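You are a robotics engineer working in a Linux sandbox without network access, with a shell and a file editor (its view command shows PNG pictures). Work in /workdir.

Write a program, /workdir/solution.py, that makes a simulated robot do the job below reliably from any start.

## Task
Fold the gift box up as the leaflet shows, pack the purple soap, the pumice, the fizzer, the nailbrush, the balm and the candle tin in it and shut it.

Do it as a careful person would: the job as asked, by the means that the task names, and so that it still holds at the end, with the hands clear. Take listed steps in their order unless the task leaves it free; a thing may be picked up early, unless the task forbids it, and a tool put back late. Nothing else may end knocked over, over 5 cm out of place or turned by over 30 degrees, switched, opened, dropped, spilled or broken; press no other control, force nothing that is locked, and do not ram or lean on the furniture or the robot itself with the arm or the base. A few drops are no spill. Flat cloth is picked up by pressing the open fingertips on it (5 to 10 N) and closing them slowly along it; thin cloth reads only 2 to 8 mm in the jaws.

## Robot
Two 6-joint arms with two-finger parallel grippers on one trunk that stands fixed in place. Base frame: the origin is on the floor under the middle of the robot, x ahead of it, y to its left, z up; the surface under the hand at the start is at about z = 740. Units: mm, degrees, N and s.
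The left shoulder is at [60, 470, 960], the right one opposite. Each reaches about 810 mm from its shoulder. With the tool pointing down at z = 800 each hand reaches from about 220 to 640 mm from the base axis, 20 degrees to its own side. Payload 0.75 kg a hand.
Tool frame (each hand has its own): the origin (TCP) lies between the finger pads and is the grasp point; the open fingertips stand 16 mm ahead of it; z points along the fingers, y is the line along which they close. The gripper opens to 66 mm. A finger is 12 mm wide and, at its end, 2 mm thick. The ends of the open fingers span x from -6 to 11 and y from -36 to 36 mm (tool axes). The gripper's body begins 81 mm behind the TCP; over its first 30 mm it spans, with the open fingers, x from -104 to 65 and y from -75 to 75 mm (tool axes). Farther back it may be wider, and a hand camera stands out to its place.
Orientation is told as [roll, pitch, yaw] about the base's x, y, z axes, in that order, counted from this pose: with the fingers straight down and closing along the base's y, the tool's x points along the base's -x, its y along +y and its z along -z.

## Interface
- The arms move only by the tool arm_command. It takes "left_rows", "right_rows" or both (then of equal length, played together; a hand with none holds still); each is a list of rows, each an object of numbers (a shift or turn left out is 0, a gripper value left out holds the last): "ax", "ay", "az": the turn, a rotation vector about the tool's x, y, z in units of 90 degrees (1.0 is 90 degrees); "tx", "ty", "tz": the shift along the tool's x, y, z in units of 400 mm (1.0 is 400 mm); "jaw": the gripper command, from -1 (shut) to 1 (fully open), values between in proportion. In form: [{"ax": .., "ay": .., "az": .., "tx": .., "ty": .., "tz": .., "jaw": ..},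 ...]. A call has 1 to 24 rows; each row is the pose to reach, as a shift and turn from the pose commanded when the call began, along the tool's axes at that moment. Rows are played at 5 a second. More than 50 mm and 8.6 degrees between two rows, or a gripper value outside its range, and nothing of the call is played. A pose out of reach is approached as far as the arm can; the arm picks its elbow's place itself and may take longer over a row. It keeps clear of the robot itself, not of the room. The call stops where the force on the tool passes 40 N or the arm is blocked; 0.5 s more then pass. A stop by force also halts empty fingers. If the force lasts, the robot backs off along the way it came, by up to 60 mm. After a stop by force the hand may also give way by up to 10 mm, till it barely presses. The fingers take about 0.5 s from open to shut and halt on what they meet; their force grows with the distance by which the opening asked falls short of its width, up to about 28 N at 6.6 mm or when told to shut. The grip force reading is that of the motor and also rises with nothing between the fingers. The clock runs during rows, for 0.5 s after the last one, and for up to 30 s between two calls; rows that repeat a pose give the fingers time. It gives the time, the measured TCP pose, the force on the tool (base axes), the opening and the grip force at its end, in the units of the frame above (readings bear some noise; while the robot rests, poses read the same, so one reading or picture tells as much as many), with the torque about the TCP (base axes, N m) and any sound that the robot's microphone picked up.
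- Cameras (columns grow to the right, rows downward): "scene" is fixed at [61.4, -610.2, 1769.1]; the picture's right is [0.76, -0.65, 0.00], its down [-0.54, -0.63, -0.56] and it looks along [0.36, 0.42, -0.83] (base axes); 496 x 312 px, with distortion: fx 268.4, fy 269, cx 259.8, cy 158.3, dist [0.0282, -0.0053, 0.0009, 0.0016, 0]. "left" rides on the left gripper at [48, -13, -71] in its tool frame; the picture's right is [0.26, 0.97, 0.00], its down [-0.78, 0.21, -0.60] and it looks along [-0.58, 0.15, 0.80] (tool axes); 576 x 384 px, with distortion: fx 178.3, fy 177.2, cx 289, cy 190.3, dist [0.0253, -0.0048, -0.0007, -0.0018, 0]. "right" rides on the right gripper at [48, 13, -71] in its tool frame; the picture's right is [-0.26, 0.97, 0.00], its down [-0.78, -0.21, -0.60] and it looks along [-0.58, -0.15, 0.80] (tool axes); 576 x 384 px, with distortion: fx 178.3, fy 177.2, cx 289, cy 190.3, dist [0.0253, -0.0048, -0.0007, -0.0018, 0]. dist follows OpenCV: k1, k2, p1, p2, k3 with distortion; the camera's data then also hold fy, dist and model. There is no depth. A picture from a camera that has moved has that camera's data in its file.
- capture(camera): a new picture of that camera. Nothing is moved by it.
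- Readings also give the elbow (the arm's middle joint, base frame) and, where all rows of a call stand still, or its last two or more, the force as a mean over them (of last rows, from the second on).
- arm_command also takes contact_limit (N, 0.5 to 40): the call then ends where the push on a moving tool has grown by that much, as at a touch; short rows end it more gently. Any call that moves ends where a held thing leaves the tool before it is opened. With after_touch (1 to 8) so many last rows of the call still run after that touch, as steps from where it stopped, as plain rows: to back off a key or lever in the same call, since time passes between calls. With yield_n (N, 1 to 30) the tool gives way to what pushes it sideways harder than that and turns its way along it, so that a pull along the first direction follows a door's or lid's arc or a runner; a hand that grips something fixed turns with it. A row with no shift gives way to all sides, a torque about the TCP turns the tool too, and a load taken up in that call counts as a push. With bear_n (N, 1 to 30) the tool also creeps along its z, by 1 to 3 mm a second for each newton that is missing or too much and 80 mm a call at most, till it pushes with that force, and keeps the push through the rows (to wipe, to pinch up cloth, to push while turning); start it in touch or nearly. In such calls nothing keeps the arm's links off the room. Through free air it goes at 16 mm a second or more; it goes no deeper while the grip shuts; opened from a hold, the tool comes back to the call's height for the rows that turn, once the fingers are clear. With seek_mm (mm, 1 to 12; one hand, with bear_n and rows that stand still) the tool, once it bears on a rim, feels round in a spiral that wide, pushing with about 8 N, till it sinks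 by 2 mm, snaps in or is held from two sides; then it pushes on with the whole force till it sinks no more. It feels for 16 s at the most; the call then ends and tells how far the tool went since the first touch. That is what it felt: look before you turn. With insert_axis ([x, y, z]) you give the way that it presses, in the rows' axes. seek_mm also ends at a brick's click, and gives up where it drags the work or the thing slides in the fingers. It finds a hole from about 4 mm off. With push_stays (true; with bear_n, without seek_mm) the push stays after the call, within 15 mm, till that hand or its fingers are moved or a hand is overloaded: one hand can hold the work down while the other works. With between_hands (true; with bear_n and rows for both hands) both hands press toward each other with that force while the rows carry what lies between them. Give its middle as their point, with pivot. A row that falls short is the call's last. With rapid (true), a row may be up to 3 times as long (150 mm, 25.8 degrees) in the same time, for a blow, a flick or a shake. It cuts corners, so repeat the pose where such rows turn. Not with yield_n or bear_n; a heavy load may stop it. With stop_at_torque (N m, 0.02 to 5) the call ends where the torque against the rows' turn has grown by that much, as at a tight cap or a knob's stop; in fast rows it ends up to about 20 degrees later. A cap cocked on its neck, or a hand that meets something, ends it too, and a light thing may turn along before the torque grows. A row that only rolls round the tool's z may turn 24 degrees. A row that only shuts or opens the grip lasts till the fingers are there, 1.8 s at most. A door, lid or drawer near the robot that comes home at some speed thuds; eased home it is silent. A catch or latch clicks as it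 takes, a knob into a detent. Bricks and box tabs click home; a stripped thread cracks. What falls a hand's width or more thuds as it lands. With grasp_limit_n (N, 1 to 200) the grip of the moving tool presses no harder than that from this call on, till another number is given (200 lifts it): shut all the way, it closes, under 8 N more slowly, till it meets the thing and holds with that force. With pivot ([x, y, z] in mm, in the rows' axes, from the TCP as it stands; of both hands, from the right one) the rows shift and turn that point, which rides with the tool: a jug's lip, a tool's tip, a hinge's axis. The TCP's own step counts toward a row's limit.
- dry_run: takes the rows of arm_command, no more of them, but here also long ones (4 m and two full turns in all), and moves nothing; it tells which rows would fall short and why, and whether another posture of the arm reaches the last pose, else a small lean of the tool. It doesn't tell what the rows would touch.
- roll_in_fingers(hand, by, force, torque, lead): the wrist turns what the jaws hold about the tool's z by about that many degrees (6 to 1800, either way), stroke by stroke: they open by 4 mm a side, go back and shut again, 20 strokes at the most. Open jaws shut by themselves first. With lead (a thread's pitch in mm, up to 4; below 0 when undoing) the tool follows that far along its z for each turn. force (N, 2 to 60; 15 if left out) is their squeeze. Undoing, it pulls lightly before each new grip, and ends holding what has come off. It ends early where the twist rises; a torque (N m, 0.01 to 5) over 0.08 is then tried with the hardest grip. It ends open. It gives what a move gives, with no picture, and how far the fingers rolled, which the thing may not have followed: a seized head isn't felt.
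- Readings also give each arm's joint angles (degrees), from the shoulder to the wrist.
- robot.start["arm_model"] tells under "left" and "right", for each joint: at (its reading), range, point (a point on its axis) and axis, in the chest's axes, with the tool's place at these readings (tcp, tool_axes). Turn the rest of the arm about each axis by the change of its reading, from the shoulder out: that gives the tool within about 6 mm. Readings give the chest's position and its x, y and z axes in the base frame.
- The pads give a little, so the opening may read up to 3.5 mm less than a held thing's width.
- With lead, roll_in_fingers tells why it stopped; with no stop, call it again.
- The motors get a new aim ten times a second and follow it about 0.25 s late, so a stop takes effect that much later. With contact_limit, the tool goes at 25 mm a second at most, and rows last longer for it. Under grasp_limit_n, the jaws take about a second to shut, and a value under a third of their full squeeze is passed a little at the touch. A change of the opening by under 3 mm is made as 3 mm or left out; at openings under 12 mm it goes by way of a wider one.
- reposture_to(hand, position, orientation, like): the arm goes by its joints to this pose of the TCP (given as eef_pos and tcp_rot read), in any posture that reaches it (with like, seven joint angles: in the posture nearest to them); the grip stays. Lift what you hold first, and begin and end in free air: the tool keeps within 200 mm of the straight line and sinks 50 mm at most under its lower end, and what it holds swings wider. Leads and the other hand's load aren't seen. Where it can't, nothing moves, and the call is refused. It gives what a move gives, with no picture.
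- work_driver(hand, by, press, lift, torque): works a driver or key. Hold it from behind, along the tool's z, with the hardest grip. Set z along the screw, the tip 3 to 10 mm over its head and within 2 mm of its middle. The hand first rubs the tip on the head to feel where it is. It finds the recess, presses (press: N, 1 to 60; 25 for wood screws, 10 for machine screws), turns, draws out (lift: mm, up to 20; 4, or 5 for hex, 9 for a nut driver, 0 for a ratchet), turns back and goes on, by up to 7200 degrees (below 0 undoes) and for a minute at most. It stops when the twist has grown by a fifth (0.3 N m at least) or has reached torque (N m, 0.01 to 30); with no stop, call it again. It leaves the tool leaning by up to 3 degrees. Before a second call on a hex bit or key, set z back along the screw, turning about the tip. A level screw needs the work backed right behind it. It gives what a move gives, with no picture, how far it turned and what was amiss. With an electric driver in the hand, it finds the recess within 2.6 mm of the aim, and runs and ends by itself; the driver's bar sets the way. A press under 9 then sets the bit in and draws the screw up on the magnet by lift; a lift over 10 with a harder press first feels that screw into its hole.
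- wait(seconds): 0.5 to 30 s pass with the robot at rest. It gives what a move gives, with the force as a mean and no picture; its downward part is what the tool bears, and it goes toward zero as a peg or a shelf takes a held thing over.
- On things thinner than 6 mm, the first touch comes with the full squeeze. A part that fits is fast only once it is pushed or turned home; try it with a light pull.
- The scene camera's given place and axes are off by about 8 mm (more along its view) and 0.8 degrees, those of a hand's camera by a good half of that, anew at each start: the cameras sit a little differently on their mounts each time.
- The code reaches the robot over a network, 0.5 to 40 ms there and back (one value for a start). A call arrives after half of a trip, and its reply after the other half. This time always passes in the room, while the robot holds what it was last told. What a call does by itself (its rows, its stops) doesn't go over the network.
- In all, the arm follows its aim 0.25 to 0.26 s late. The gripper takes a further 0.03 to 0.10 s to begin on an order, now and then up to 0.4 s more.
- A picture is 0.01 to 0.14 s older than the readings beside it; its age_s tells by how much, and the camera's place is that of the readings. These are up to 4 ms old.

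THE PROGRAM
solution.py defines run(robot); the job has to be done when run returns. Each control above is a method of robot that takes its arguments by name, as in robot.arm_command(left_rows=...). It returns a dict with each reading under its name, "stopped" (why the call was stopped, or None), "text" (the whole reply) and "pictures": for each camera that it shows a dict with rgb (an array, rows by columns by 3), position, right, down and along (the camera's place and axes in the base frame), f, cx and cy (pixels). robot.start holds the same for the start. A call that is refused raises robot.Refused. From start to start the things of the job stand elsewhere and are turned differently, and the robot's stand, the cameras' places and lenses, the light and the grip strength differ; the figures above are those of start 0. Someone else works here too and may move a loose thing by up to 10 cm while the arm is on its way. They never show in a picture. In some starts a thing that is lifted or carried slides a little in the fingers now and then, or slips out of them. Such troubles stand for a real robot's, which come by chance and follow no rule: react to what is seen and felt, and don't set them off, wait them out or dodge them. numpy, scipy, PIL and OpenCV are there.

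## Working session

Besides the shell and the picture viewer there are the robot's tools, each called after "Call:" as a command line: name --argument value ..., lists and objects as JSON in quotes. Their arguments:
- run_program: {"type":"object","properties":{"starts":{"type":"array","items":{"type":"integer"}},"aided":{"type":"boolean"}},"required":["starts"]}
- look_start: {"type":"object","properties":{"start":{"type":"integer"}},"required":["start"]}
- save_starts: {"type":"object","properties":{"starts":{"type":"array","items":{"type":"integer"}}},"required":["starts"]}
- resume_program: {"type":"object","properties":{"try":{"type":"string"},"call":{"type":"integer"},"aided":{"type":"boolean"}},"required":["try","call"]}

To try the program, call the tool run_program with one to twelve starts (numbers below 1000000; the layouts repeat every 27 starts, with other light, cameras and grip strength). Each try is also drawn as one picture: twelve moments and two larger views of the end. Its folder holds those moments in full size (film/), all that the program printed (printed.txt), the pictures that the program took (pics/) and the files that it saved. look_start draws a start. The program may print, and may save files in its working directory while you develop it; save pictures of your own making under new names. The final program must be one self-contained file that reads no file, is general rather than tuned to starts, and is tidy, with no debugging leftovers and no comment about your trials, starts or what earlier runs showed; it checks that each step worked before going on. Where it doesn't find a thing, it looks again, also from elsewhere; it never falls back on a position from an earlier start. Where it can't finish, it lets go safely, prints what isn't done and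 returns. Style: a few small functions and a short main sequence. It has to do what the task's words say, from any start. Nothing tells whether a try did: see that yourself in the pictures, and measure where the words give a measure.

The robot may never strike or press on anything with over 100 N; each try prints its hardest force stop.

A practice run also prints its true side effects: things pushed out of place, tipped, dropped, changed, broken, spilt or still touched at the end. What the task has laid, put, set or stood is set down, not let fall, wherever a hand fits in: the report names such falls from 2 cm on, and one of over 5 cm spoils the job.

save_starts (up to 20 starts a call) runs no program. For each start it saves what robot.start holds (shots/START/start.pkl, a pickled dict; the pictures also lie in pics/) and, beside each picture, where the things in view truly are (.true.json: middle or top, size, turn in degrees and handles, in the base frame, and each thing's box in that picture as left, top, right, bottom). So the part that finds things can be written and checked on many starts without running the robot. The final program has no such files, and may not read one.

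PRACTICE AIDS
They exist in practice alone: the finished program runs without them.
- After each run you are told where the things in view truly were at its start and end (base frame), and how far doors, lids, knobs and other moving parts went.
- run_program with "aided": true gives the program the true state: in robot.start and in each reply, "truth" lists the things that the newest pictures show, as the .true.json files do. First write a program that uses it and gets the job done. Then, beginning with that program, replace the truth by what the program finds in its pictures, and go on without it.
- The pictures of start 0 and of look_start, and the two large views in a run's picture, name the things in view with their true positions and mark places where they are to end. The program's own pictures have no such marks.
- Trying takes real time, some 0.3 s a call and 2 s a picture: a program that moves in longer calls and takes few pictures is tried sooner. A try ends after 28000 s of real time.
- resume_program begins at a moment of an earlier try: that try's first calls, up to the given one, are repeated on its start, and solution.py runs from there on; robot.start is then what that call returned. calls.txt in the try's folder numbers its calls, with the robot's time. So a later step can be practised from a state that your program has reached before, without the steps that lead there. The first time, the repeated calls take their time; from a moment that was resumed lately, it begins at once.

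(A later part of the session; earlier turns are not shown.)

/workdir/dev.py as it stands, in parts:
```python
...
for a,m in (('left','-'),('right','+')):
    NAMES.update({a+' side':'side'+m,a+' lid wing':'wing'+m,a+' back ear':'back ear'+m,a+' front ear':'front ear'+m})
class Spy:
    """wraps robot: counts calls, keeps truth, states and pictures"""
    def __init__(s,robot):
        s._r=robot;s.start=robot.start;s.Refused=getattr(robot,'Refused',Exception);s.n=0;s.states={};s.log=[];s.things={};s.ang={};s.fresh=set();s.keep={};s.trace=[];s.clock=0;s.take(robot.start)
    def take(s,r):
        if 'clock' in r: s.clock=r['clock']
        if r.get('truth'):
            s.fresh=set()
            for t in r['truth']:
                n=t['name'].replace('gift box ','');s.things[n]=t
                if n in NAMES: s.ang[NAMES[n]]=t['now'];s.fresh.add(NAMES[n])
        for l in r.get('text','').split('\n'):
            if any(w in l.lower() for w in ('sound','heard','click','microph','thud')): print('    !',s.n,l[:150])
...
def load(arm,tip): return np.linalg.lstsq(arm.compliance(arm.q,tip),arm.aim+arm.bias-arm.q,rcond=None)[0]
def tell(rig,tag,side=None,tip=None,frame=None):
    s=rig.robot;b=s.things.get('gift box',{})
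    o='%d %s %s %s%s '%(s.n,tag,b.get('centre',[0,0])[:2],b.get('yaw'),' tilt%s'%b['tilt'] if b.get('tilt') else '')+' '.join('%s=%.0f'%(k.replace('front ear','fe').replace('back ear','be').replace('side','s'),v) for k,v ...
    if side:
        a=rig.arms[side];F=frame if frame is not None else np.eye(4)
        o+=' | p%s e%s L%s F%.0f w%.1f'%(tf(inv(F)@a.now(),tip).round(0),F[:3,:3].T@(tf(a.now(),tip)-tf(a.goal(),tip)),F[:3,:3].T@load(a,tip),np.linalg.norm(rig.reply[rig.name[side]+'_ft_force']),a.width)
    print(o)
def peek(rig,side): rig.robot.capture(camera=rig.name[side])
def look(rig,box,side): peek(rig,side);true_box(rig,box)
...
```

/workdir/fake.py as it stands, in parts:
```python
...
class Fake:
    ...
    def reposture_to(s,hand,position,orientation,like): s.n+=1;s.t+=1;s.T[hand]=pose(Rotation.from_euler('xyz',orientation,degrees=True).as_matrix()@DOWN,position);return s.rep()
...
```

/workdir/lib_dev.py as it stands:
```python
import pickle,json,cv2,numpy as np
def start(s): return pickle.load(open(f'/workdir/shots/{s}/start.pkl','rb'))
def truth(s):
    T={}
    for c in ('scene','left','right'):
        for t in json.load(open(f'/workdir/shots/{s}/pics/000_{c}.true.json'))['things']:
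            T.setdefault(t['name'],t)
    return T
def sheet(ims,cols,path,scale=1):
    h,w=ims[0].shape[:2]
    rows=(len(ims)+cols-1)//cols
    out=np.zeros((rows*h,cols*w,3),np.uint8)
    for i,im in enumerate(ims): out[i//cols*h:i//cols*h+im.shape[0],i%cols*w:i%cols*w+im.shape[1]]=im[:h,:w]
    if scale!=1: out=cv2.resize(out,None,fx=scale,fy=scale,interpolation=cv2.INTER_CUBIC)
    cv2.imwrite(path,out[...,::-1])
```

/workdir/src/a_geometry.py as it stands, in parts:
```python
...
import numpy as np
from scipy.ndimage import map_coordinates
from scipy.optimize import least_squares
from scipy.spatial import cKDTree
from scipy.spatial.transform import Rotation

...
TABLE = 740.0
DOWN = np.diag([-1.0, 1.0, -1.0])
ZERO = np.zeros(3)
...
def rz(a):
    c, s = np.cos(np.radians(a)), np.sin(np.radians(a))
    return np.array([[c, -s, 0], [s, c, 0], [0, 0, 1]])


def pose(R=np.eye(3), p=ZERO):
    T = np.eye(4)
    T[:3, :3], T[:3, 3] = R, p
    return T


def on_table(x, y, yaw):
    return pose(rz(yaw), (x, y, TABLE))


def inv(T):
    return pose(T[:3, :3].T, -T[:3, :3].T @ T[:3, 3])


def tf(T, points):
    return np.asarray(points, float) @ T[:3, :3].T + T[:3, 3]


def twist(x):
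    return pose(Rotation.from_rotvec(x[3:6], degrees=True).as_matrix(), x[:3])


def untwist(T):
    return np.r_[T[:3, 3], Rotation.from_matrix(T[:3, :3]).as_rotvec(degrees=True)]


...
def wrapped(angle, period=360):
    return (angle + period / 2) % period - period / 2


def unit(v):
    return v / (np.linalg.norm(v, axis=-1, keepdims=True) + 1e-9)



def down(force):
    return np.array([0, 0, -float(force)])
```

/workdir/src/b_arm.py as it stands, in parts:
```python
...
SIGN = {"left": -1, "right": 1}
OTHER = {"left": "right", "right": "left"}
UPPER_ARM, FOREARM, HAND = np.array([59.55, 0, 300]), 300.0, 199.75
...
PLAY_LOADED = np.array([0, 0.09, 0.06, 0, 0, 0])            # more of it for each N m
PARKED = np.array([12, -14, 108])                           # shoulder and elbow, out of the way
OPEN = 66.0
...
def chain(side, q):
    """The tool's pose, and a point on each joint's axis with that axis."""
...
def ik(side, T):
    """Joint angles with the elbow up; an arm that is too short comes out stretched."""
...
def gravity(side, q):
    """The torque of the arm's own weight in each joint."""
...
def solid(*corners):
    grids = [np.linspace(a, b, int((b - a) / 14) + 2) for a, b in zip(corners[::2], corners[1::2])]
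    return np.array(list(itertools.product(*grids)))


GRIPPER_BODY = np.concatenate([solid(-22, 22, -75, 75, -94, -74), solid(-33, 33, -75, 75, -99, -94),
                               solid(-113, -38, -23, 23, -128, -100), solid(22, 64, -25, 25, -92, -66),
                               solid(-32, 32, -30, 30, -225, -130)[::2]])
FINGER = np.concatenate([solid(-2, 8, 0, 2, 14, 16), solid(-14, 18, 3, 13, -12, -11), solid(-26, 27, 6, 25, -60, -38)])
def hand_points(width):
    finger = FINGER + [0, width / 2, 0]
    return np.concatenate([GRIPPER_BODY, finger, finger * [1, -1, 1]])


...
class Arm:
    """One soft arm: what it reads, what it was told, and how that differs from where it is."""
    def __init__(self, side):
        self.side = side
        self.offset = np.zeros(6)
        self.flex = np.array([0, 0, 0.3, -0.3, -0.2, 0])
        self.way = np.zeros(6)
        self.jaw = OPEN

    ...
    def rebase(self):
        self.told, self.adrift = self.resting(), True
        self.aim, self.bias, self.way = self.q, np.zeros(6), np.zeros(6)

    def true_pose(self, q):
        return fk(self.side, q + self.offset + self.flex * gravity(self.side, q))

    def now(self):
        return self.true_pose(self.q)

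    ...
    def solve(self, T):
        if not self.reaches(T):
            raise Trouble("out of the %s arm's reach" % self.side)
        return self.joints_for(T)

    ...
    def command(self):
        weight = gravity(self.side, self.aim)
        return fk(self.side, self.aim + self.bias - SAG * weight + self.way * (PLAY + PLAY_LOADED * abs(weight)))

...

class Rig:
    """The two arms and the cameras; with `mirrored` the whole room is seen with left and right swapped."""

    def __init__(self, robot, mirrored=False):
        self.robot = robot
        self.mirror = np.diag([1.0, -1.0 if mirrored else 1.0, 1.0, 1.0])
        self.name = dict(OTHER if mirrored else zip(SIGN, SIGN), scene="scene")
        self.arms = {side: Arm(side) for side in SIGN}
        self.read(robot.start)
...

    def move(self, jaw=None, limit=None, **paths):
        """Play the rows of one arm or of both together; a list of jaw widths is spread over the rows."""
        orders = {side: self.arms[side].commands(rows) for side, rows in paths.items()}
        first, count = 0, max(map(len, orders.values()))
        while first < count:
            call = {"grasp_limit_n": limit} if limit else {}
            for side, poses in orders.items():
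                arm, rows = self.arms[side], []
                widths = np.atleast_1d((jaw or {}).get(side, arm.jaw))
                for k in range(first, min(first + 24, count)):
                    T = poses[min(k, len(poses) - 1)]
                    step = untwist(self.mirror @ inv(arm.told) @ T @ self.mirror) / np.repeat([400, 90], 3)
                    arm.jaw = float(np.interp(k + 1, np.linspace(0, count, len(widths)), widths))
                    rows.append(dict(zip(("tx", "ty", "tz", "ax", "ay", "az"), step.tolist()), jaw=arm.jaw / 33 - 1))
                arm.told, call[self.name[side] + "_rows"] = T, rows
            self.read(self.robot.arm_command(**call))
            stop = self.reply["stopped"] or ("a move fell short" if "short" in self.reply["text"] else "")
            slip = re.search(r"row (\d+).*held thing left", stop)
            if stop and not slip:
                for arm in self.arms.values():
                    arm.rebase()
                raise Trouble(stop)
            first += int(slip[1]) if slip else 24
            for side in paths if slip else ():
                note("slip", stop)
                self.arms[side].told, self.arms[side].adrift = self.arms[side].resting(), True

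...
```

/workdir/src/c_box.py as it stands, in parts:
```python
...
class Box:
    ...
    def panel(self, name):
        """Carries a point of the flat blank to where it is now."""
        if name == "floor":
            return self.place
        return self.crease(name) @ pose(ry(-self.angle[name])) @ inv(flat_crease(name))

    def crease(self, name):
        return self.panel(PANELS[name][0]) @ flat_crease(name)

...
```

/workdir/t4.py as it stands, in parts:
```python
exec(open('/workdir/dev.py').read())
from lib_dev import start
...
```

View /workdir/v/a.png

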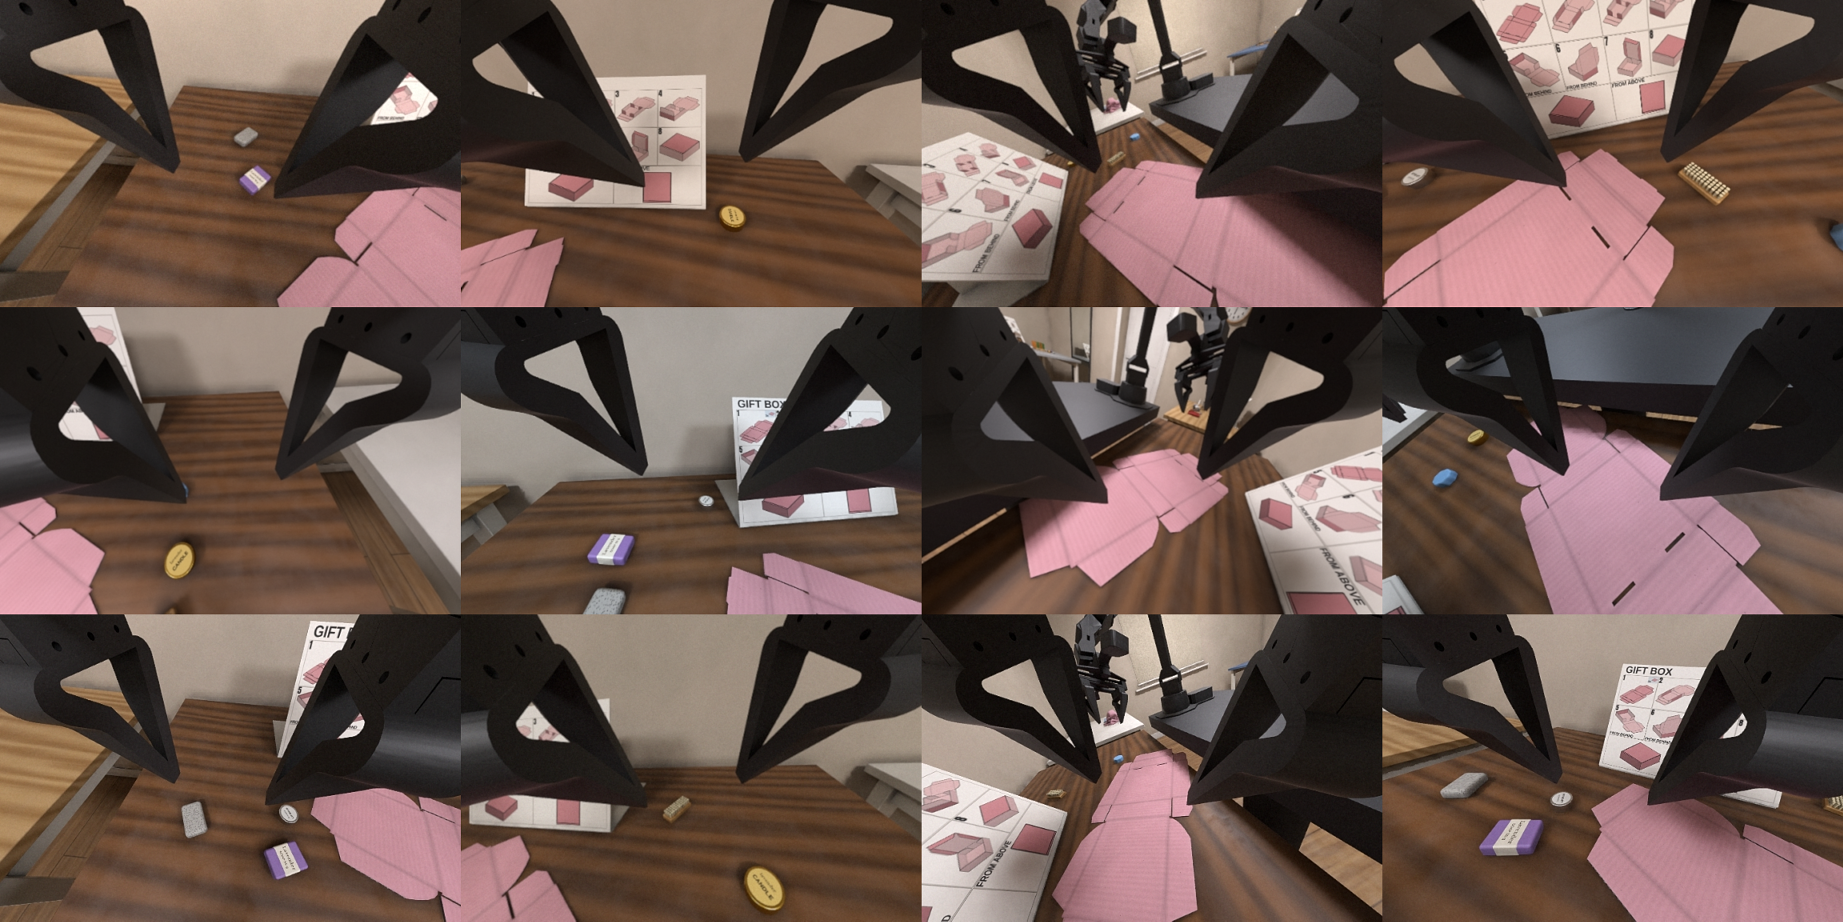

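View /workdir/v/b.png

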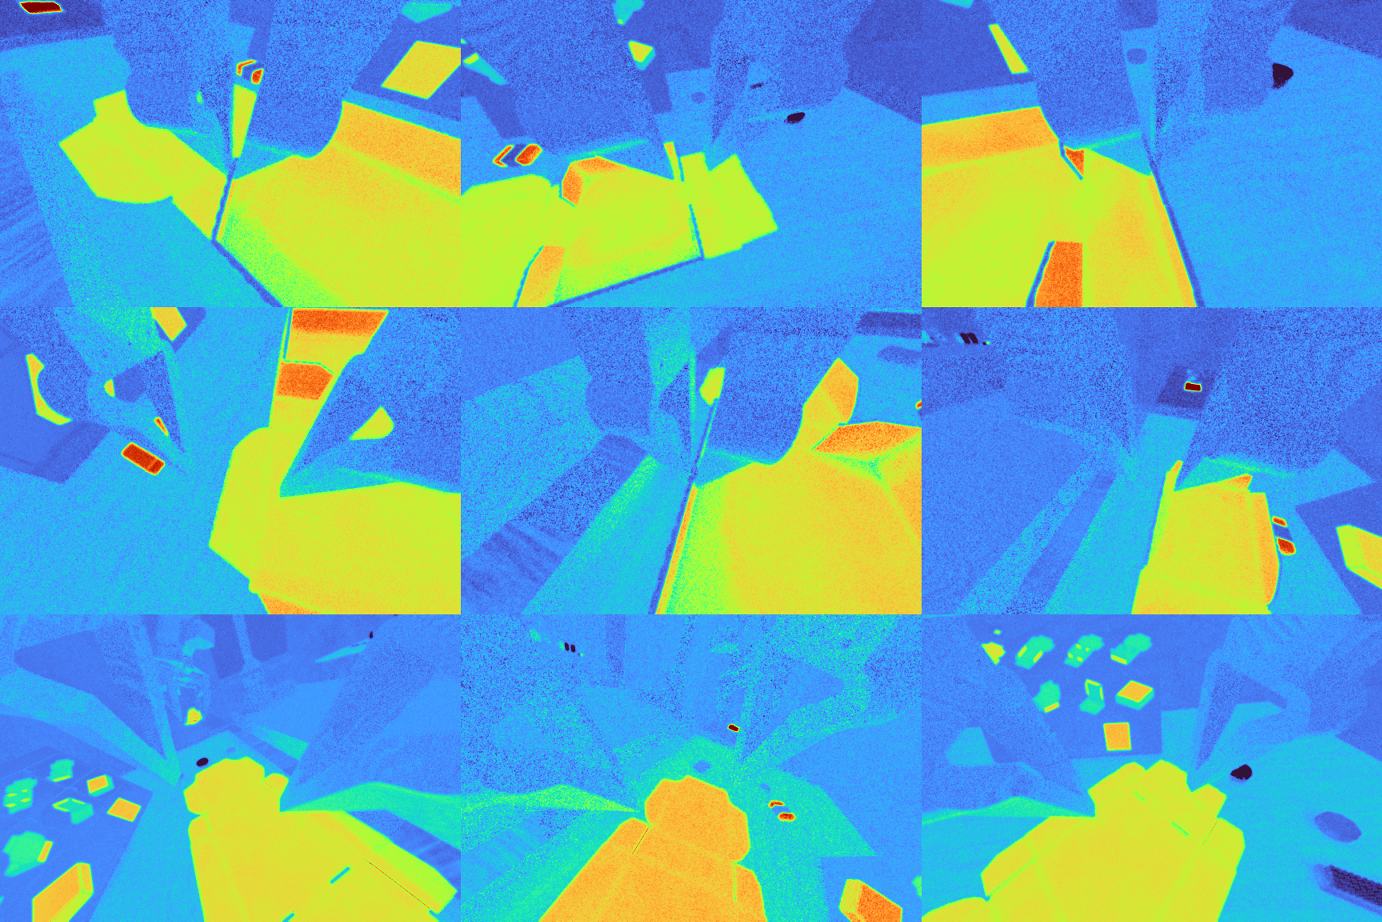

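```bash
cd /workdir; cp -r src old/src_068; cp dev.py old/dev_068.py; python3 - <<'E'
s=open('src/a_geometry.py').read()
s=s.replace("from scipy.ndimage import map_coordinates\nfrom scipy.optimize import least_squares\nfrom scipy.spatial import cKDTree\n","from scipy.spatial import ConvexHull, cKDTree\n")
s=s.replace("(np.linalg.norm(v, axis=-1, keepdims=True) + 1e-9)\n\n\n\n","(np.linalg.norm(v, axis=-1, keepdims=True) + 1e-9)\n\n\n")
open('src/a_geometry.py','w').write(s)
s=open('src/b_arm.py').read()
a=s.index('class Rig:');b=s.index('    def move(self')
s=s[:a]+'''def camera_pose(shot):
    return pose(np.array([shot["right"], shot["down"], shot["along"]]).T, shot["position"])


class Rig:
    """The two arms."""

    def __init__(self, robot):
        self.robot = robot
        self.arms = {side: Arm(side) for side in SIGN}
        self.read(robot.start)
        for side, arm in self.arms.items():
            arm.rebase()
            arm.seat = inv(arm.measured) @ camera_pose(robot.start["pictures"][side])

    def read(self, reply):
        for side, arm in self.arms.items():
            R = Rotation.from_euler("xyz", reply[side + "_tcp_rot"], degrees=True).as_matrix() @ DOWN
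            arm.measured = pose(R, reply[side + "_eef_pos"])
            q = np.delete(reply[side + "_joint angles"], 2)
            arm.q = q + np.clip(ik(side, arm.measured) - q, -0.2, 0.2)
            arm.width = reply[side + "_width"]
        self.reply = reply

    def anchor(self):
        """Rows count from the commanded pose, which no reading tells: so name it outright, in free air."""
        for side, arm in self.arms.items():
            if arm.adrift:
                arm.told, arm.adrift = arm.command(), False
                turn = Rotation.from_matrix(arm.told[:3, :3] @ DOWN).as_euler("xyz", degrees=True)
                self.read(self.robot.reposture_to(hand=side, position=arm.told[:3, 3].tolist(), orientation=turn.tolist(),
                                                  like=np.insert(arm.aim, 2, 0).tolist()))

'''+s[b:]
s=s.replace("untwist(self.mirror @ inv(arm.told) @ T @ self.mirror)","untwist(inv(arm.told) @ T)").replace('call[self.name[side] + "_rows"]','call[side + "_rows"]')
s=s.replace('''        self.offset = np.zeros(6)
        self.flex = np.array([0, 0, 0.3, -0.3, -0.2, 0])
''','''        self.offset, self.flex, self.mount = np.zeros(6), FLEX, np.eye(4)
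''')
s=s.replace('PARKED = np','FLEX = np.array([0, 0, 0.3, -0.3, -0.2, 0])                 # degrees a N m that the motors do not see\nPARKED = np')
open('src/b_arm.py','w').write(s)
s=open('dev.py').read()
s=s.replace("rig.reply[rig.name[side]+'_ft_force']","rig.reply[side+'_ft_force']").replace("camera=rig.name[side]","camera=side")
open('dev.py','w').write(s)
E
cat > src/d_sight.py <<'E'

# ---------------------------------------------------------------- seeing

NAMES = list(PANELS)
HULLS = [ConvexHull(PANELS[name][3]).equations for name in NAMES]
HULLS = np.array([np.resize(hull, (max(map(len, HULLS)), 3)) for hull in HULLS])
FINGER_CORNERS = np.array([(8.4, 0.7, 16.2), (17.4, 21.6, -29.7), (-1.7, 0.3, 15.7), (-24.7, 6.5, -48.8)])
FINGER_HULL = np.array([*FINGER_CORNERS, (17, 4, -30), (17, 23, -42), (14, 24, -60), (14, 4, -60), (-25, 6, -75)])


def lineage(name):
    return [name] + lineage(PANELS[name][0]) if name else []


def outline_points():
    """Points along the panels' outlines: the panel, the place, the way out of it, and whether the card is cut there."""
    rows = []
    for index, name in enumerate(NAMES):
        corners = np.array(PANELS[name][3], float)
        for a, b in zip(corners, np.roll(corners, 1, 0)):
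            length, out = np.linalg.norm(b - a), unit(b - a)[::-1] * [1, -1]
            out *= np.sign(out @ (a - corners.mean(0)))
            for point in a + np.outer(np.arange(3, length - 2, 5), unit(b - a)):
                joined = (HULLS @ [*(point + out), 1] < 0).all(1)
                rows.append([index, *point, 0, *out, 0, not np.delete(joined, index).any()])
    rows = np.array(rows)
    return rows[:, 0].astype(int), rows[:, 1:4], rows[:, 4:7], rows[:, 7] > 0


OUTLINE = outline_points()
CARRIES = np.array([[hinge in lineage(name) for hinge in NAMES[1:]] for name in NAMES])


def crossings(frames, eye, points):
    """How far from the eye toward each point the first card lies, as a share of the way; infinite if there is none."""
    start = np.einsum("nji,nj->ni", frames[:, :3, :3], eye - frames[:, :3, 3])[:, None]
    ways = (points - eye) @ frames[:, :3, :3]
    share = (CARD / 2 - start[..., 2]) / (ways[..., 2] + 1e-9)
    spots = start + share[..., None] * ways
    spots[..., 2] = 1
    return np.where((spots @ HULLS.transpose(0, 2, 1) < 0).all(2) & (share > 0), share, np.inf).min(0)


def sample(image, pixels):
    maps = np.float32(pixels).reshape(len(pixels), -1, 2)
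    return cv2.remap(image, maps, None, cv2.INTER_LINEAR, borderMode=cv2.BORDER_REPLICATE).reshape(*pixels.shape[:-1], *image.shape[2:])


class Picture:
    """A hand camera's picture, with the joint angles that belong to it."""

    def __init__(self, rig, side):
        self.shot = rig.robot.capture(camera=side)["pictures"][side]
        self.arm = arm = rig.arms[side]
        self.q, self.width = ik(side, camera_pose(self.shot) @ inv(arm.seat)), arm.width
        self.rgb = cv2.GaussianBlur(np.float32(self.shot["rgb"]), (0, 0), 0.7)
        red, green, blue = cv2.split(self.rgb)
        self.pink = np.clip((red + blue - 2 * green) / (green + 60), -0.05, 0.5)
        self.dark = -np.minimum(red, 130) / 200
        self.clear = np.pad(np.ones(np.subtract(red.shape, 6), np.float32), 3)
        for points in self.fingers(FINGER_HULL):
            self.blank_out(points, 9)
        other = rig.arms[OTHER[side]]
        hand, elbow = tf(other.now(), hand_points(other.width)), chain(other.side, other.q)[1][2]
        forearm = np.concatenate([end + solid(-30, 30, -30, 30, -30, 30) for end in (elbow, tf(other.now(), (0, 0, -HAND)))])
        for points in (*np.split(hand, [len(GRIPPER_BODY), len(GRIPPER_BODY) + len(FINGER)]), forearm):
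            self.blank_out(points, 13)

    def camera(self):
        return self.arm.true_pose(self.q) @ self.arm.mount @ self.arm.seat

    def fingers(self, points):
        return [tf(self.arm.true_pose(self.q), (points + [0, self.width / 2, 0]) * [1, s, 1]) for s in (1, -1)]

    def project(self, points):
        """Pixels; whatever is far outside the view or behind it comes to lie just outside the picture."""
        local, shot = tf(inv(self.camera()), points), self.shot
        x, y = np.moveaxis(local[..., :2], -1, 0) / np.maximum(local[..., 2], np.hypot(local[..., 0], local[..., 1]) / 2.4)
        (k1, k2, p1, p2, _), r = shot["dist"], x * x + y * y
        gain = 1 + k1 * r + k2 * r * r
        return np.stack([shot["cx"] + shot["f"] * (x * gain + 2 * p1 * x * y + p2 * (r + 2 * x * x)),
                         shot["cy"] + shot["fy"] * (y * gain + 2 * p2 * x * y + p1 * (r + 2 * y * y))], -1)

    def blank_out(self, points, margin):
        ahead = points[tf(inv(self.camera()), points)[:, 2] > 5]
        if len(ahead) > 2:
            hull = cv2.convexHull(np.int32(self.project(ahead)))
            cv2.fillConvexPoly(self.clear, hull, 0)
            cv2.polylines(self.clear, [hull], True, 0, margin)

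    def box_edges(self, box):
        """Where pink should end: points, the way along the edge, a step off the pink, weights, and the panels."""
        index, flat, out, cut = OUTLINE
        frames, eye = np.array([box.panel(name) for name in NAMES]), self.camera()[:3, 3]
        R = frames[index, :3, :3]
        middle, out = np.einsum("nij,nj->ni", R, flat + [0, 0, CARD / 2]) + frames[index, :3, 3], np.einsum("nij,nj->ni", R, out)
        keep = sample(self.clear, self.project(middle)) > 0.9
        index, cut, middle, out, normal = index[keep], cut[keep], middle[keep], out[keep], R[keep, :, 2]
        sight, tangent = unit(eye - middle), np.cross(normal, out)
        facing, banded = (sight * normal).sum(1), (sight * out).sum(1)
        face = normal * np.sign(facing)[:, None] * CARD / 2
        off = unit(np.cross(tangent, sight))
        off *= np.sign((off * out).sum(1))[:, None]
        distance = np.linalg.norm(eye - middle, axis=1)
        near, far, behind = np.split(crossings(frames, eye, np.concatenate([middle + face, middle - face, middle + 5 * off])), 3)
        seen, alone = near > 1 - 2 / distance, np.isinf(behind)
        band = cut & seen & ~alone & (behind > 1 + 6 / distance) & (banded * CARD * self.shot["f"] > 1.2 * distance)
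        first, second = seen & (abs(facing) > 0.08) & (alone | band), band & (far > 1 - 6 / distance)
        weight = np.where(cut, 1, 0.4) * np.clip(self.shot["f"] / distance * np.sqrt(1 - (sight * tangent).sum(1) ** 2), 0, 1)
        return [np.concatenate([a[first], b[second]]) for a, b in (
            (middle + face, middle - face), (tangent, tangent), (off, -off), (weight, weight), (index, index))]

    def finger_edges(self):
        """Where the dark fingers should end, in the same form."""
        rows = []
        for a, b, c, d in self.fingers(FINGER_CORNERS):
            for start, end, inside, count in ((a, b, d, 12), (c, d, b, 14), (a, c, d, 3)):
                tangent = unit(end - start)
                off = start - inside - tangent * (tangent @ (start - inside))
                rows += [(start + (end - start) * f, tangent, unit(off), 1, -1) for f in np.linspace(0.15, 0.75, count)]
        return [np.array(column) for column in zip(*rows)]


def step_in(image, pixels, normals, reach):
    """How far along each normal the picture drops most steeply, and by how much."""
    steps = np.arange(-reach - 1.5, reach + 1.6, 0.5)
    profile = sample(image, pixels[:, None] + normals[:, None] * steps[:, None])
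    drop, steps = profile[:, :-4] - profile[:, 4:], steps[2:-2]
    best = (drop * (1 - 0.4 * (steps / reach) ** 2))[:, 1:-1].argmax(1) + 1
    a, b, c = (drop[np.arange(len(best)), best + k] for k in (-1, 0, 1))
    return steps[best] + np.clip(0.25 * (a - c) / np.minimum(a - 2 * b + c, -1e-6), -0.5, 0.5), b


class Belief:
    """A Kalman filter over all that pictures tell: each arm's errors, the box's place and its creases.

    An arm has 24 numbers: joint offsets, their change with weight, their scatter from posture to posture, the camera's seat.
    """

    ARM, PLACE, ANGLES = {"left": 0, "right": 24}, 48, 51
    ARM_DOUBT = np.array([1.5, 1, 1, 2.5, 1.5, 2.5, 0.01, 0.1, 0.2, 0.4, 0.5, 0.01,
                          0.12, 0.1, 0.15, 0.3, 0.25, 0.3, 4, 3, 4.5, 0.45, 0.45, 0.45])

    def __init__(self, rig, box):
        self.rig, self.box = rig, box
        self.x = np.zeros(self.ANGLES + len(NAMES) - 1)
        self.cover = np.diag(np.r_[self.ARM_DOUBT, self.ARM_DOUBT, 25, 25, 5, np.full(len(NAMES) - 1, 0.1)] ** 2)
        self.random = np.random.default_rng(0)

    def apply(self, x):
        self.x = x
        for side, arm in self.rig.arms.items():
            offset, flex, scatter, mount = x[self.ARM[side]:][:24].reshape(4, 6)
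            arm.offset, arm.flex = offset + scatter, FLEX + flex
            arm.mount = twist(np.r_[mount[:3] + arm.seat[:3, 3], mount[3:]]) @ pose(p=-arm.seat[:3, 3])
        self.box.place = on_table(*x[self.PLACE:self.ANGLES])
        self.box.angle.update(zip(NAMES[1:], x[self.ANGLES:]))

    def loosen(self, side, drift, creases):
        """Take over what the box is now thought to be like, with fresh doubt about what may have moved."""
        x, scatter = self.x.copy(), self.ARM[side] + np.arange(12, 18)
        x[self.PLACE:] = [*self.box.place[:2, 3], self.box.yaw(), *(self.box.angle[name] for name in NAMES[1:])]
        x[scatter] = self.cover[scatter] = self.cover[:, scatter] = 0
        doubt = np.zeros(len(x))
        doubt[scatter], doubt[self.PLACE:self.ANGLES] = self.ARM_DOUBT[12:18], drift * np.array([1, 1, 0.3])
        doubt[self.ANGLES:] = [creases.get(name, 0.4 * (drift > 0 and self.box.angle[name] > 5)) for name in NAMES[1:]]
        self.cover = self.cover + np.diag(doubt ** 2)
        self.apply(x)

    def linearise(self, picture, points, tangent, off, weight, panel):
        """The edges' pixels and normals, and how the pixels move with each number of the state."""
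        def turn(point, axis):
            return np.radians(np.concatenate([np.cross(point, axis), axis], -1))

        arm, eye, screws = picture.arm, picture.camera()[:3, 3], np.zeros((len(self.x), 6))
        tool, pivots, axes = chain(arm.side, picture.q + arm.offset)
        joints, first, tool_axes = turn(pivots, axes), self.ARM[arm.side], tool[:3, :3].T
        screws[first:first + 24] = -np.concatenate([joints, joints * gravity(arm.side, picture.q)[:, None], joints,
                                                    np.c_[tool_axes, np.zeros((3, 3))], turn(eye, tool_axes)])
        creases = np.array([self.box.crease(name) for name in NAMES[1:]])
        screws[self.PLACE:] = [*np.eye(6)[:2], turn(self.box.place[:3, 3], [0, 0, 1]), *turn(creases[:, :3, 3], -creases[:, :3, 1])]
        moves = np.c_[np.ones((len(points), self.ANGLES)), CARRIES[panel]]
        moves[panel < 0] = np.isin(np.arange(len(self.x)), first + np.arange(18, 24))
        pixels, *shifted = picture.project(points + np.r_[[ZERO], 0.1 * np.eye(3)][:, None])
        slope = np.moveaxis(shifted - pixels, 0, 2) * 10
        normals = unit(np.einsum("nij,nj->ni", slope, tangent))[:, ::-1] * [1, -1]
        normals *= np.sign(np.einsum("ni,nij,nj->n", normals, slope, off))[:, None]
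        return pixels, normals, np.concatenate([slope, np.cross(points[:, None], slope)], 2) @ screws.T * moves[:, None]

    def scatter(self, picture, image, edges):
        """Try many states out of what is thought possible, ever closer round the best, and go to the best of all."""
        pixels, normals, slope = self.linearise(picture, *edges)
        root, best = np.linalg.cholesky(self.cover), np.zeros((1, len(self.x)))
        for spread, gap in ((1.3, 14), (0.5, 8), (0.25, 4), (0.1, 2)):
            tried = np.r_[best, np.resize(best, (600, len(self.x))) + spread * self.random.normal(size=(600, len(self.x))) @ root.T]
            moved = pixels + (tried @ slope.reshape(-1, len(self.x)).T).reshape(len(tried), -1, 2)
            contrast = np.clip(sample(image, moved - gap * normals) - sample(image, moved + gap * normals), -0.25, 0.25)
            best = tried[np.argsort(-contrast @ edges[3])[:12]]
        self.apply(self.x + best[0])

    def settle(self, picture, image, find_edges, prior, reaches):
        """Draw the model's edges onto those in the picture; gives the length found and missed, and the new precision."""
        base = np.linalg.inv(self.cover)
        for reach in reaches:
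            edges = find_edges()
            if len(edges[0]) < 8:
                return 0, 1, base
            pixels, normals, slope = self.linearise(picture, *edges)
            shift, drop = step_in(image, pixels, normals, reach)
            J, change = np.einsum("ni,nik->nk", normals, slope), np.zeros(len(self.x))
            for scale in (0.8, 0.5, 0.35):
                miss = shift - J @ change
                weight = edges[3] * (drop > 0.07) / (1 + (miss / (scale * reach)) ** 2) ** 2 / (1 + reach / 6) ** 2
                precision = base + J.T @ (J * weight[:, None])
                change = np.linalg.solve(precision, J.T @ (weight * shift) - base @ (self.x - prior))
            self.apply(self.x + change)
        found = edges[3] @ ((drop > 0.07) & (abs(miss) < 1.2))
        return found, edges[3].sum() - found, precision

    def fit(self, picture, guesses=({},), fingers=False):
        """Take a picture in, starting from each of some guesses at the creases; tells whether the box showed as modelled."""
        image, find_edges = (picture.dark, picture.finger_edges) if fingers else (picture.pink, lambda: picture.box_edges(self.box))
        prior, results = self.x, []
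        for guess in guesses:
            start = prior.copy()
            start[self.ANGLES:] = [guess.get(name, angle) for name, angle in zip(NAMES[1:], prior[self.ANGLES:])]
            for search in (False, True):
                self.apply(start)
                edges = find_edges()
                if search and len(edges[0]) > 8:
                    self.scatter(picture, image, edges)
                found, missed, precision = self.settle(picture, image, find_edges, start, (9, 5, 3, 2))
                surprise = (self.x - start) @ np.linalg.solve(self.cover, self.x - start)
                results.append((found - missed - surprise / 2, found, missed, self.x, precision))
                if missed < 0.1 * found:
                    break
        _, found, missed, x, precision = max(results, key=lambda r: r[0])
        self.last = [(round(r[0]), round(r[1]), round(r[2])) for r in results]
        good = found > max(15, 2 * missed)
        self.apply(x if good else prior)
        if good:
            self.cover = np.linalg.inv((precision + precision.T) / 2)
        return good


GRID = np.stack(np.meshgrid(np.arange(-100, 1000, 5.0), np.arange(-700, 700, 5.0), [TABLE], indexing="ij"), -1)[:, :, 0]


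def find_blank(pictures):
    """The best two places for the flat blank on a plan of the pink seen, one for either end first."""
    plan = np.zeros(GRID.shape[:2], np.float32)
    for picture in pictures:
        pixels = picture.project(GRID)
        pink, clear = sample(picture.pink, pixels), sample(picture.clear, pixels)
        plan += clear * np.clip((pink - np.percentile(pink[clear > 0.9], 10) - 0.2) * 10, -1, 1)
    plan, scores = np.clip(plan, -1, 1), []
    for yaw in range(0, 360, 4):
        stencil = np.zeros((161, 161), np.float32)
        for name in NAMES:
            cv2.fillPoly(stencil, [np.int32(80.5 + np.array(PANELS[name][3]) @ rz(yaw)[:2, :2].T / 5)[:, ::-1]], 1)
        fits = cv2.filter2D(plan, -1, stencil, borderType=cv2.BORDER_CONSTANT)
        scores.append((fits.max(), yaw, GRID[np.unravel_index(fits.argmax(), fits.shape)]))
    first = max(scores, key=lambda s: s[0])
    second = max((s for s in scores if abs(wrapped(s[1] - first[1])) > 90), key=lambda s: s[0])
    return [on_table(*spot[:2], yaw) for _, yaw, spot in (first, second)]
E
cat > see.py <<'E'
"""offline perception harness"""
exec(open('/workdir/dev.py').read())
from lib_dev import sheet
NAMES=list(PANELS)
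class Replay:
    def __init__(s,e): s.e=e
    def capture(s,camera): return dict(pictures={camera:s.e['pic']})
def offline_rig(L):
    rig=Rig.__new__(Rig);rig.arms={k:Arm(k) for k in SIGN}
    for k,a in rig.arms.items():
        c=[]
        for e in L:
            if e['cam']==k: rig.read(e['read']);c.append(untwist(inv(a.measured)@camera_pose(e['pic'])))
        a.seat=twist(np.median(c,0)) if c else np.eye(4)
    return rig
def pic_of(rig,e):
    rig.read(e['read']);rig.robot=Replay(e);return Picture(rig,e['cam'])
def draw(p,box,text='',fingers=False):
    im=p.shot['rgb'].copy();im[p.clear<.5]=im[p.clear<.5]//2+np.uint8([0,30,0]);im=cv2.resize(im,None,fx=2,fy=2,interpolation=cv2.INTER_CUBIC)
    for E in [p.box_edges(box)]+[p.finger_edges()]*fingers:
        if len(E[0]):
            for q in p.project(E[0]): cv2.circle(im,tuple(np.int32(q*2+1)),2,(0,255,255),-1)
    im=cv2.rotate(im,cv2.ROTATE_180);cv2.putText(im,text,(5,30),0,1,(255,255,0),2);return im
def truth_place(e):
    b=e['things']['gift box'];return on_table(*b['centre'][:2],b['yaw'])
E
sed -i 's/^NAMES={/TRUE={/; s/NAMES.update/TRUE.update/; s/if n in NAMES: s.ang\[NAMES\[n\]\]=t\[.now.\];s.fresh.add(NAMES\[n\])/if n in TRUE: s.ang[TRUE[n]]=t["now"];s.fresh.add(TRUE[n])/' dev.py; grep -n "NAMES\|TRUE" dev.py | cut -c1-120
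cat > t5.py <<'E'
exec(open('see.py').read())
ims=[]
for st in (28,36,39,45,46,51):
    L=pickle.load(open('runs/069_start%d/log.pkl'%st,'rb'));rig=offline_rig(L);T=truth_place(L[-1]);t0=time.time()
    P=[pic_of(rig,e) for e in L];t1=time.time();places=find_blank(P[2:10]);t2=time.time()
    print(st,[untwist(inv(T)@p)[[0,1,5]] for p in places],'%.2f %.2f'%(t1-t0,t2-t1))
    box=Box(places[0]);B=Belief(rig,box)
    for i in range(2,6):
        B.loosen(L[i]['cam'],0,{});ok=B.fit(P[i],fingers=True);print('  f',ok,B.last,B.x[B.ARM[L[i]['cam']]+18:][:6]) if st in(28,36) else 0
    for i in (8,9,6,7,10,11,12,13,2,3,4,5,0,1):
        t0=time.time();p=pic_of(rig,L[i]);B.loosen(L[i]['cam'],0,{});ok=B.fit(p)
        if st in (28,36) or not ok: print('  ',i,ok,B.last,untwist(inv(T)@box.place)[[0,1,5]],B.x[B.ARM[L[i]['cam']]+12:][:6],'%.2f'%(time.time()-t0))
        if st==28 and i in (8,9,6,7,3,12): ims.append(draw(p,box,str(i),True))
    print('  err',untwist(inv(T)@box.place)[[0,1,5]],B.x[:12],B.x[24:36])
sheet(ims,3,'v/a.png',.55)
E
python3 t5.py
```

```text
7:TRUE={'front wall':'front','wall top':'rim','inner wall':'inner','back wall':'back','lid':'lid','lid flap':'flap'}
9:    TRUE.update({a+' side':'side'+m,a+' lid wing':'wing'+m,a+' back ear':'back ear'+m,a+' front ear':'front ear'+m})
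20:                if n in TRUE: s.ang[TRUE[n]]=t["now"];s.fresh.add(TRUE[n])
28 [array([10., 10., -5.]), array([ 10.4, 160. , 179. ])] 0.07 0.31
  f True [(53, 56, 2)] [-2.7 -2.7  1.  -0.1 -0.1  0.1]
  f True [(54, 57, 1)] [ 1.8  2.4  5.4 -0.4  0.1  0.1]
  f True [(54, 56, 2)] [-2.7 -2.7  1.3 -0.1 -0.1  0.1]
  f True [(58, 58, 0)] [ 1.7  2.3  5.7 -0.4  0.1  0.1]
   8 True [(54, 60, 6)] [ 1.6  7.5 -3.4] [-0. -0. -0.  0. -0. -0.] 0.02
   9 True [(49, 58, 9), (48, 58, 9)] [ 0.9  4.8 -2.3] [ 0.  0. -0. -0.  0.  0.] 0.05
   6 True [(40, 53, 12), (39, 52, 13)] [-1.1  4.1 -1.7] [ 0.  -0.  -0.   0.1 -0.   0. ] 0.06
   7 True [(45, 68, 21), (44, 67, 21)] [-6.   1.3 -1.5] [ 0.   0.  -0.  -0.  -0.1 -0.1] 0.07
   10 True [(57, 63, 4)] [-5.7  3.2 -1.7] [-0.   0.   0.   0.   0.1  0.1] 0.02
   11 True [(37, 45, 7), (37, 45, 7)] [-5.7  2.1 -1.3] [-0.   0.   0.1 -0.   0.2  0. ] 0.04
   12 True [(54, 84, 30), (54, 84, 30)] [-5.2  2.  -1.5] [ 0.  -0.   0.   0.1  0.1 -0. ] 0.06
   13 True [(56, 77, 20), (57, 78, 20)] [-4.5  1.9 -1.4] [-0.1 -0.1  0.  -0.2  0.2 -0. ] 0.06
   2 True [(15, 24, 8), (14, 23, 8)] [-5.1  2.  -1.2] [ 0.  -0.  -0.1  0.1 -0.2 -0. ] 0.04
   3 True [(15, 20, 4), (15, 20, 4)] [-6.6  1.7 -1.3] [ 0.  -0.  -0.1  0.3 -0.1  0. ] 0.04
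   4 False [(6, 7, 1), (6, 7, 1)] [-6.6  1.7 -1.3] [0. 0. 0. 0. 0. 0.] 0.03
   5 True [(13, 17, 3), (13, 17, 3)] [-6.6  1.8 -1.3] [ 0. -0. -0.  0. -0. -0.] 0.04
   0 True [(52, 61, 9), (51, 61, 9)] [-6.5  1.6 -1.3] [-0.   0.   0.   0.  -0.1  0.1] 0.05
   1 True [(45, 53, 7), (45, 53, 7)] [-7.1  1.4 -1.3] [ 0.   0.1  0.   0.1 -0.2 -0.1] 0.05
  err [-7.1  1.4 -1.3] [ 0.3  0.1 -0.6  1.8 -0.2  1.8  0.   0.  -0.1 -0.  -0.1  0. ] [ 0.2 -0.1  0.1 -0.6  1.  -0.3  0.  -0.  -0.   0.  -0.1  0. ]
36 [array([13.1,  5.3,  2. ]), array([  13.1,  155.4, -178. ])] 0.11 0.30
  f True [(58, 58, 0)] [ 1.2 -0.1 -0.4  0.2  0.2 -0.2]
  f True [(49, 54, 4)] [-1.2  2.5 -3.2  0.   0.  -0.1]
  f True [(58, 58, 0)] [ 1.1 -0.2 -0.2  0.1  0.2 -0.3]
  f True [(38, 48, 10), (38, 48, 10)] [-1.3  2.6 -3.1  0.   0.1 -0.1]
   8 True [(69, 73, 4)] [ 3.7 -9.2 -0.1] [ 0. -0. -0. -0. -0.  0.] 0.02
   9 True [(27, 38, 11), (25, 37, 12)] [ 2.6 -7.7  0.7] [-0. -0. -0.  0. -0.  0.] 0.04
   6 True [(56, 61, 5)] [-1.9 -7.7  0.3] [ 0.  -0.  -0.  -0.  -0.  -0.1] 0.02
   7 True [(46, 70, 23), (45, 70, 23)] [-2.5 -4.1  0.9] [ 0.   0.  -0.   0.1 -0.1  0. ] 0.06
   10 True [(70, 73, 3)] [-3.5 -4.3  0.8] [-0.   0.   0.   0.1  0.   0.1] 0.02
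   11 True [(30, 42, 6), (30, 42, 6)] [-2.5  1.5  0.4] [-0.1  0.   0.  -0.2  0.1  0.2] 0.05
   12 True [(58, 73, 14), (61, 74, 13)] [-2.6  0.8  0.2] [ 0.  -0.   0.   0.1 -0.   0. ] 0.05
   13 True [(64, 84, 17), (65, 84, 16)] [-2.3  3.4  0. ] [ 0.   0.1  0.  -0.  -0.   0.2] 0.06
   2 True [(34, 39, 5), (34, 39, 5)] [-1.8  2.7 -0.1] [ 0.   0.   0.   0.1  0.  -0.1] 0.05
   3 True [(14, 22, 7), (14, 22, 7)] [-1.9  3.3 -0. ] [ 0.  -0.  -0.   0.1 -0.  -0. ] 0.04
   4 True [(23, 27, 4), (23, 27, 4)] [-2.2  3.2 -0.1] [-0.   0.   0.  -0.1  0.  -0.1] 0.04
   5 False [(-1, 0, 1), (-1, 0, 1)] [-2.2  3.2 -0.1] [0. 0. 0. 0. 0. 0.] 0.01
   0 True [(63, 69, 5)] [-2.   3.1 -0. ] [ 0.   0.   0.   0.  -0.2 -0.1] 0.02
   1 True [(48, 69, 18), (48, 69, 18)] [-2.1  2.3  0. ] [-0.   0.1  0.1 -0.1  0.1  0. ] 0.06
  err [-2.1  2.3  0. ] [ 1.1  0.2 -0.6 -0.7 -2.2  0.9  0.   0.  -0.1  0.1 -0.   0. ] [-0.6 -0.1 -0.7  0.7  2.   1.7  0.   0.  -0.1 -0.1 -0.1  0. ]
39 [array([-11.4,  -4. ,  -1. ]), array([ -23.2,  147.6, -177. ])] 0.06 0.29
   4 False [(11, 13, 2), (12, 13, 1)] [-4.6  2.7  0.4] [0. 0. 0. 0. 0. 0.] 0.03
  err [-5.6  2.   0.3] [ 0.8  0.2 -0.5 -0.3 -0.3 -1.   0.  -0.  -0.1 -0.1 -0.2  0. ] [-0.2 -0.  -0.1  2.  -0.3  0.5  0.  -0.  -0.1  0.  -0.2  0. ]
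45 [array([ 6.2, -1.4,  2. ]), array([  -5.7,  148.5, -174. ])] 0.05 0.29
   3 False [(9, 21, 11), (9, 21, 11)] [-7.4 -4.  -0.2] [0. 0. 0. 0. 0. 0.] 0.05
  err [-7.8 -3.6 -0.4] [-0.1 -0.4 -0.   2.2 -0.7  2.9  0.   0.  -0.   0.1 -0.1  0. ] [-1.3 -0.4  0.   4.4  1.5 -2.4  0.  -0.  -0.1  0.  -0.2  0. ]
46 [array([ 0.9, 30.6, -4. ]), array([ -1.8, 183. , 180. ])] 0.05 0.29
   4 False [(8, 9, 1), (8, 9, 1)] [-9.1  3.9 -0.6] [0. 0. 0. 0. 0. 0.] 0.04
  err [-9.4  3.5 -0.7] [-0.2 -0.1 -0.7  3.4  1.8  4.1  0.  -0.  -0.1  0.1  0.   0. ] [ 1.6  0.1 -0.2 -4.3  0.8  2.8  0.  -0.   0.   0.   0.   0. ]
51 [array([-1.4,  5.2, -3. ]), array([  7. , 155.3, 177. ])] 0.05 0.29
   4 False [(-1, 0, 1), (-1, 0, 1)] [ 1.2  0.3 -0.7] [0. 0. 0. 0. 0. 0.] 0.01
  err [ 1.6  0.6 -0.6] [ 0.4  0.  -0.1  0.7 -1.9  3.   0.  -0.  -0.1 -0.  -0.1 -0. ] [-1.1 -0.4  0.   3.2 -0.6 -3.   0.   0.  -0.   0.1  0.1  0. ]
```

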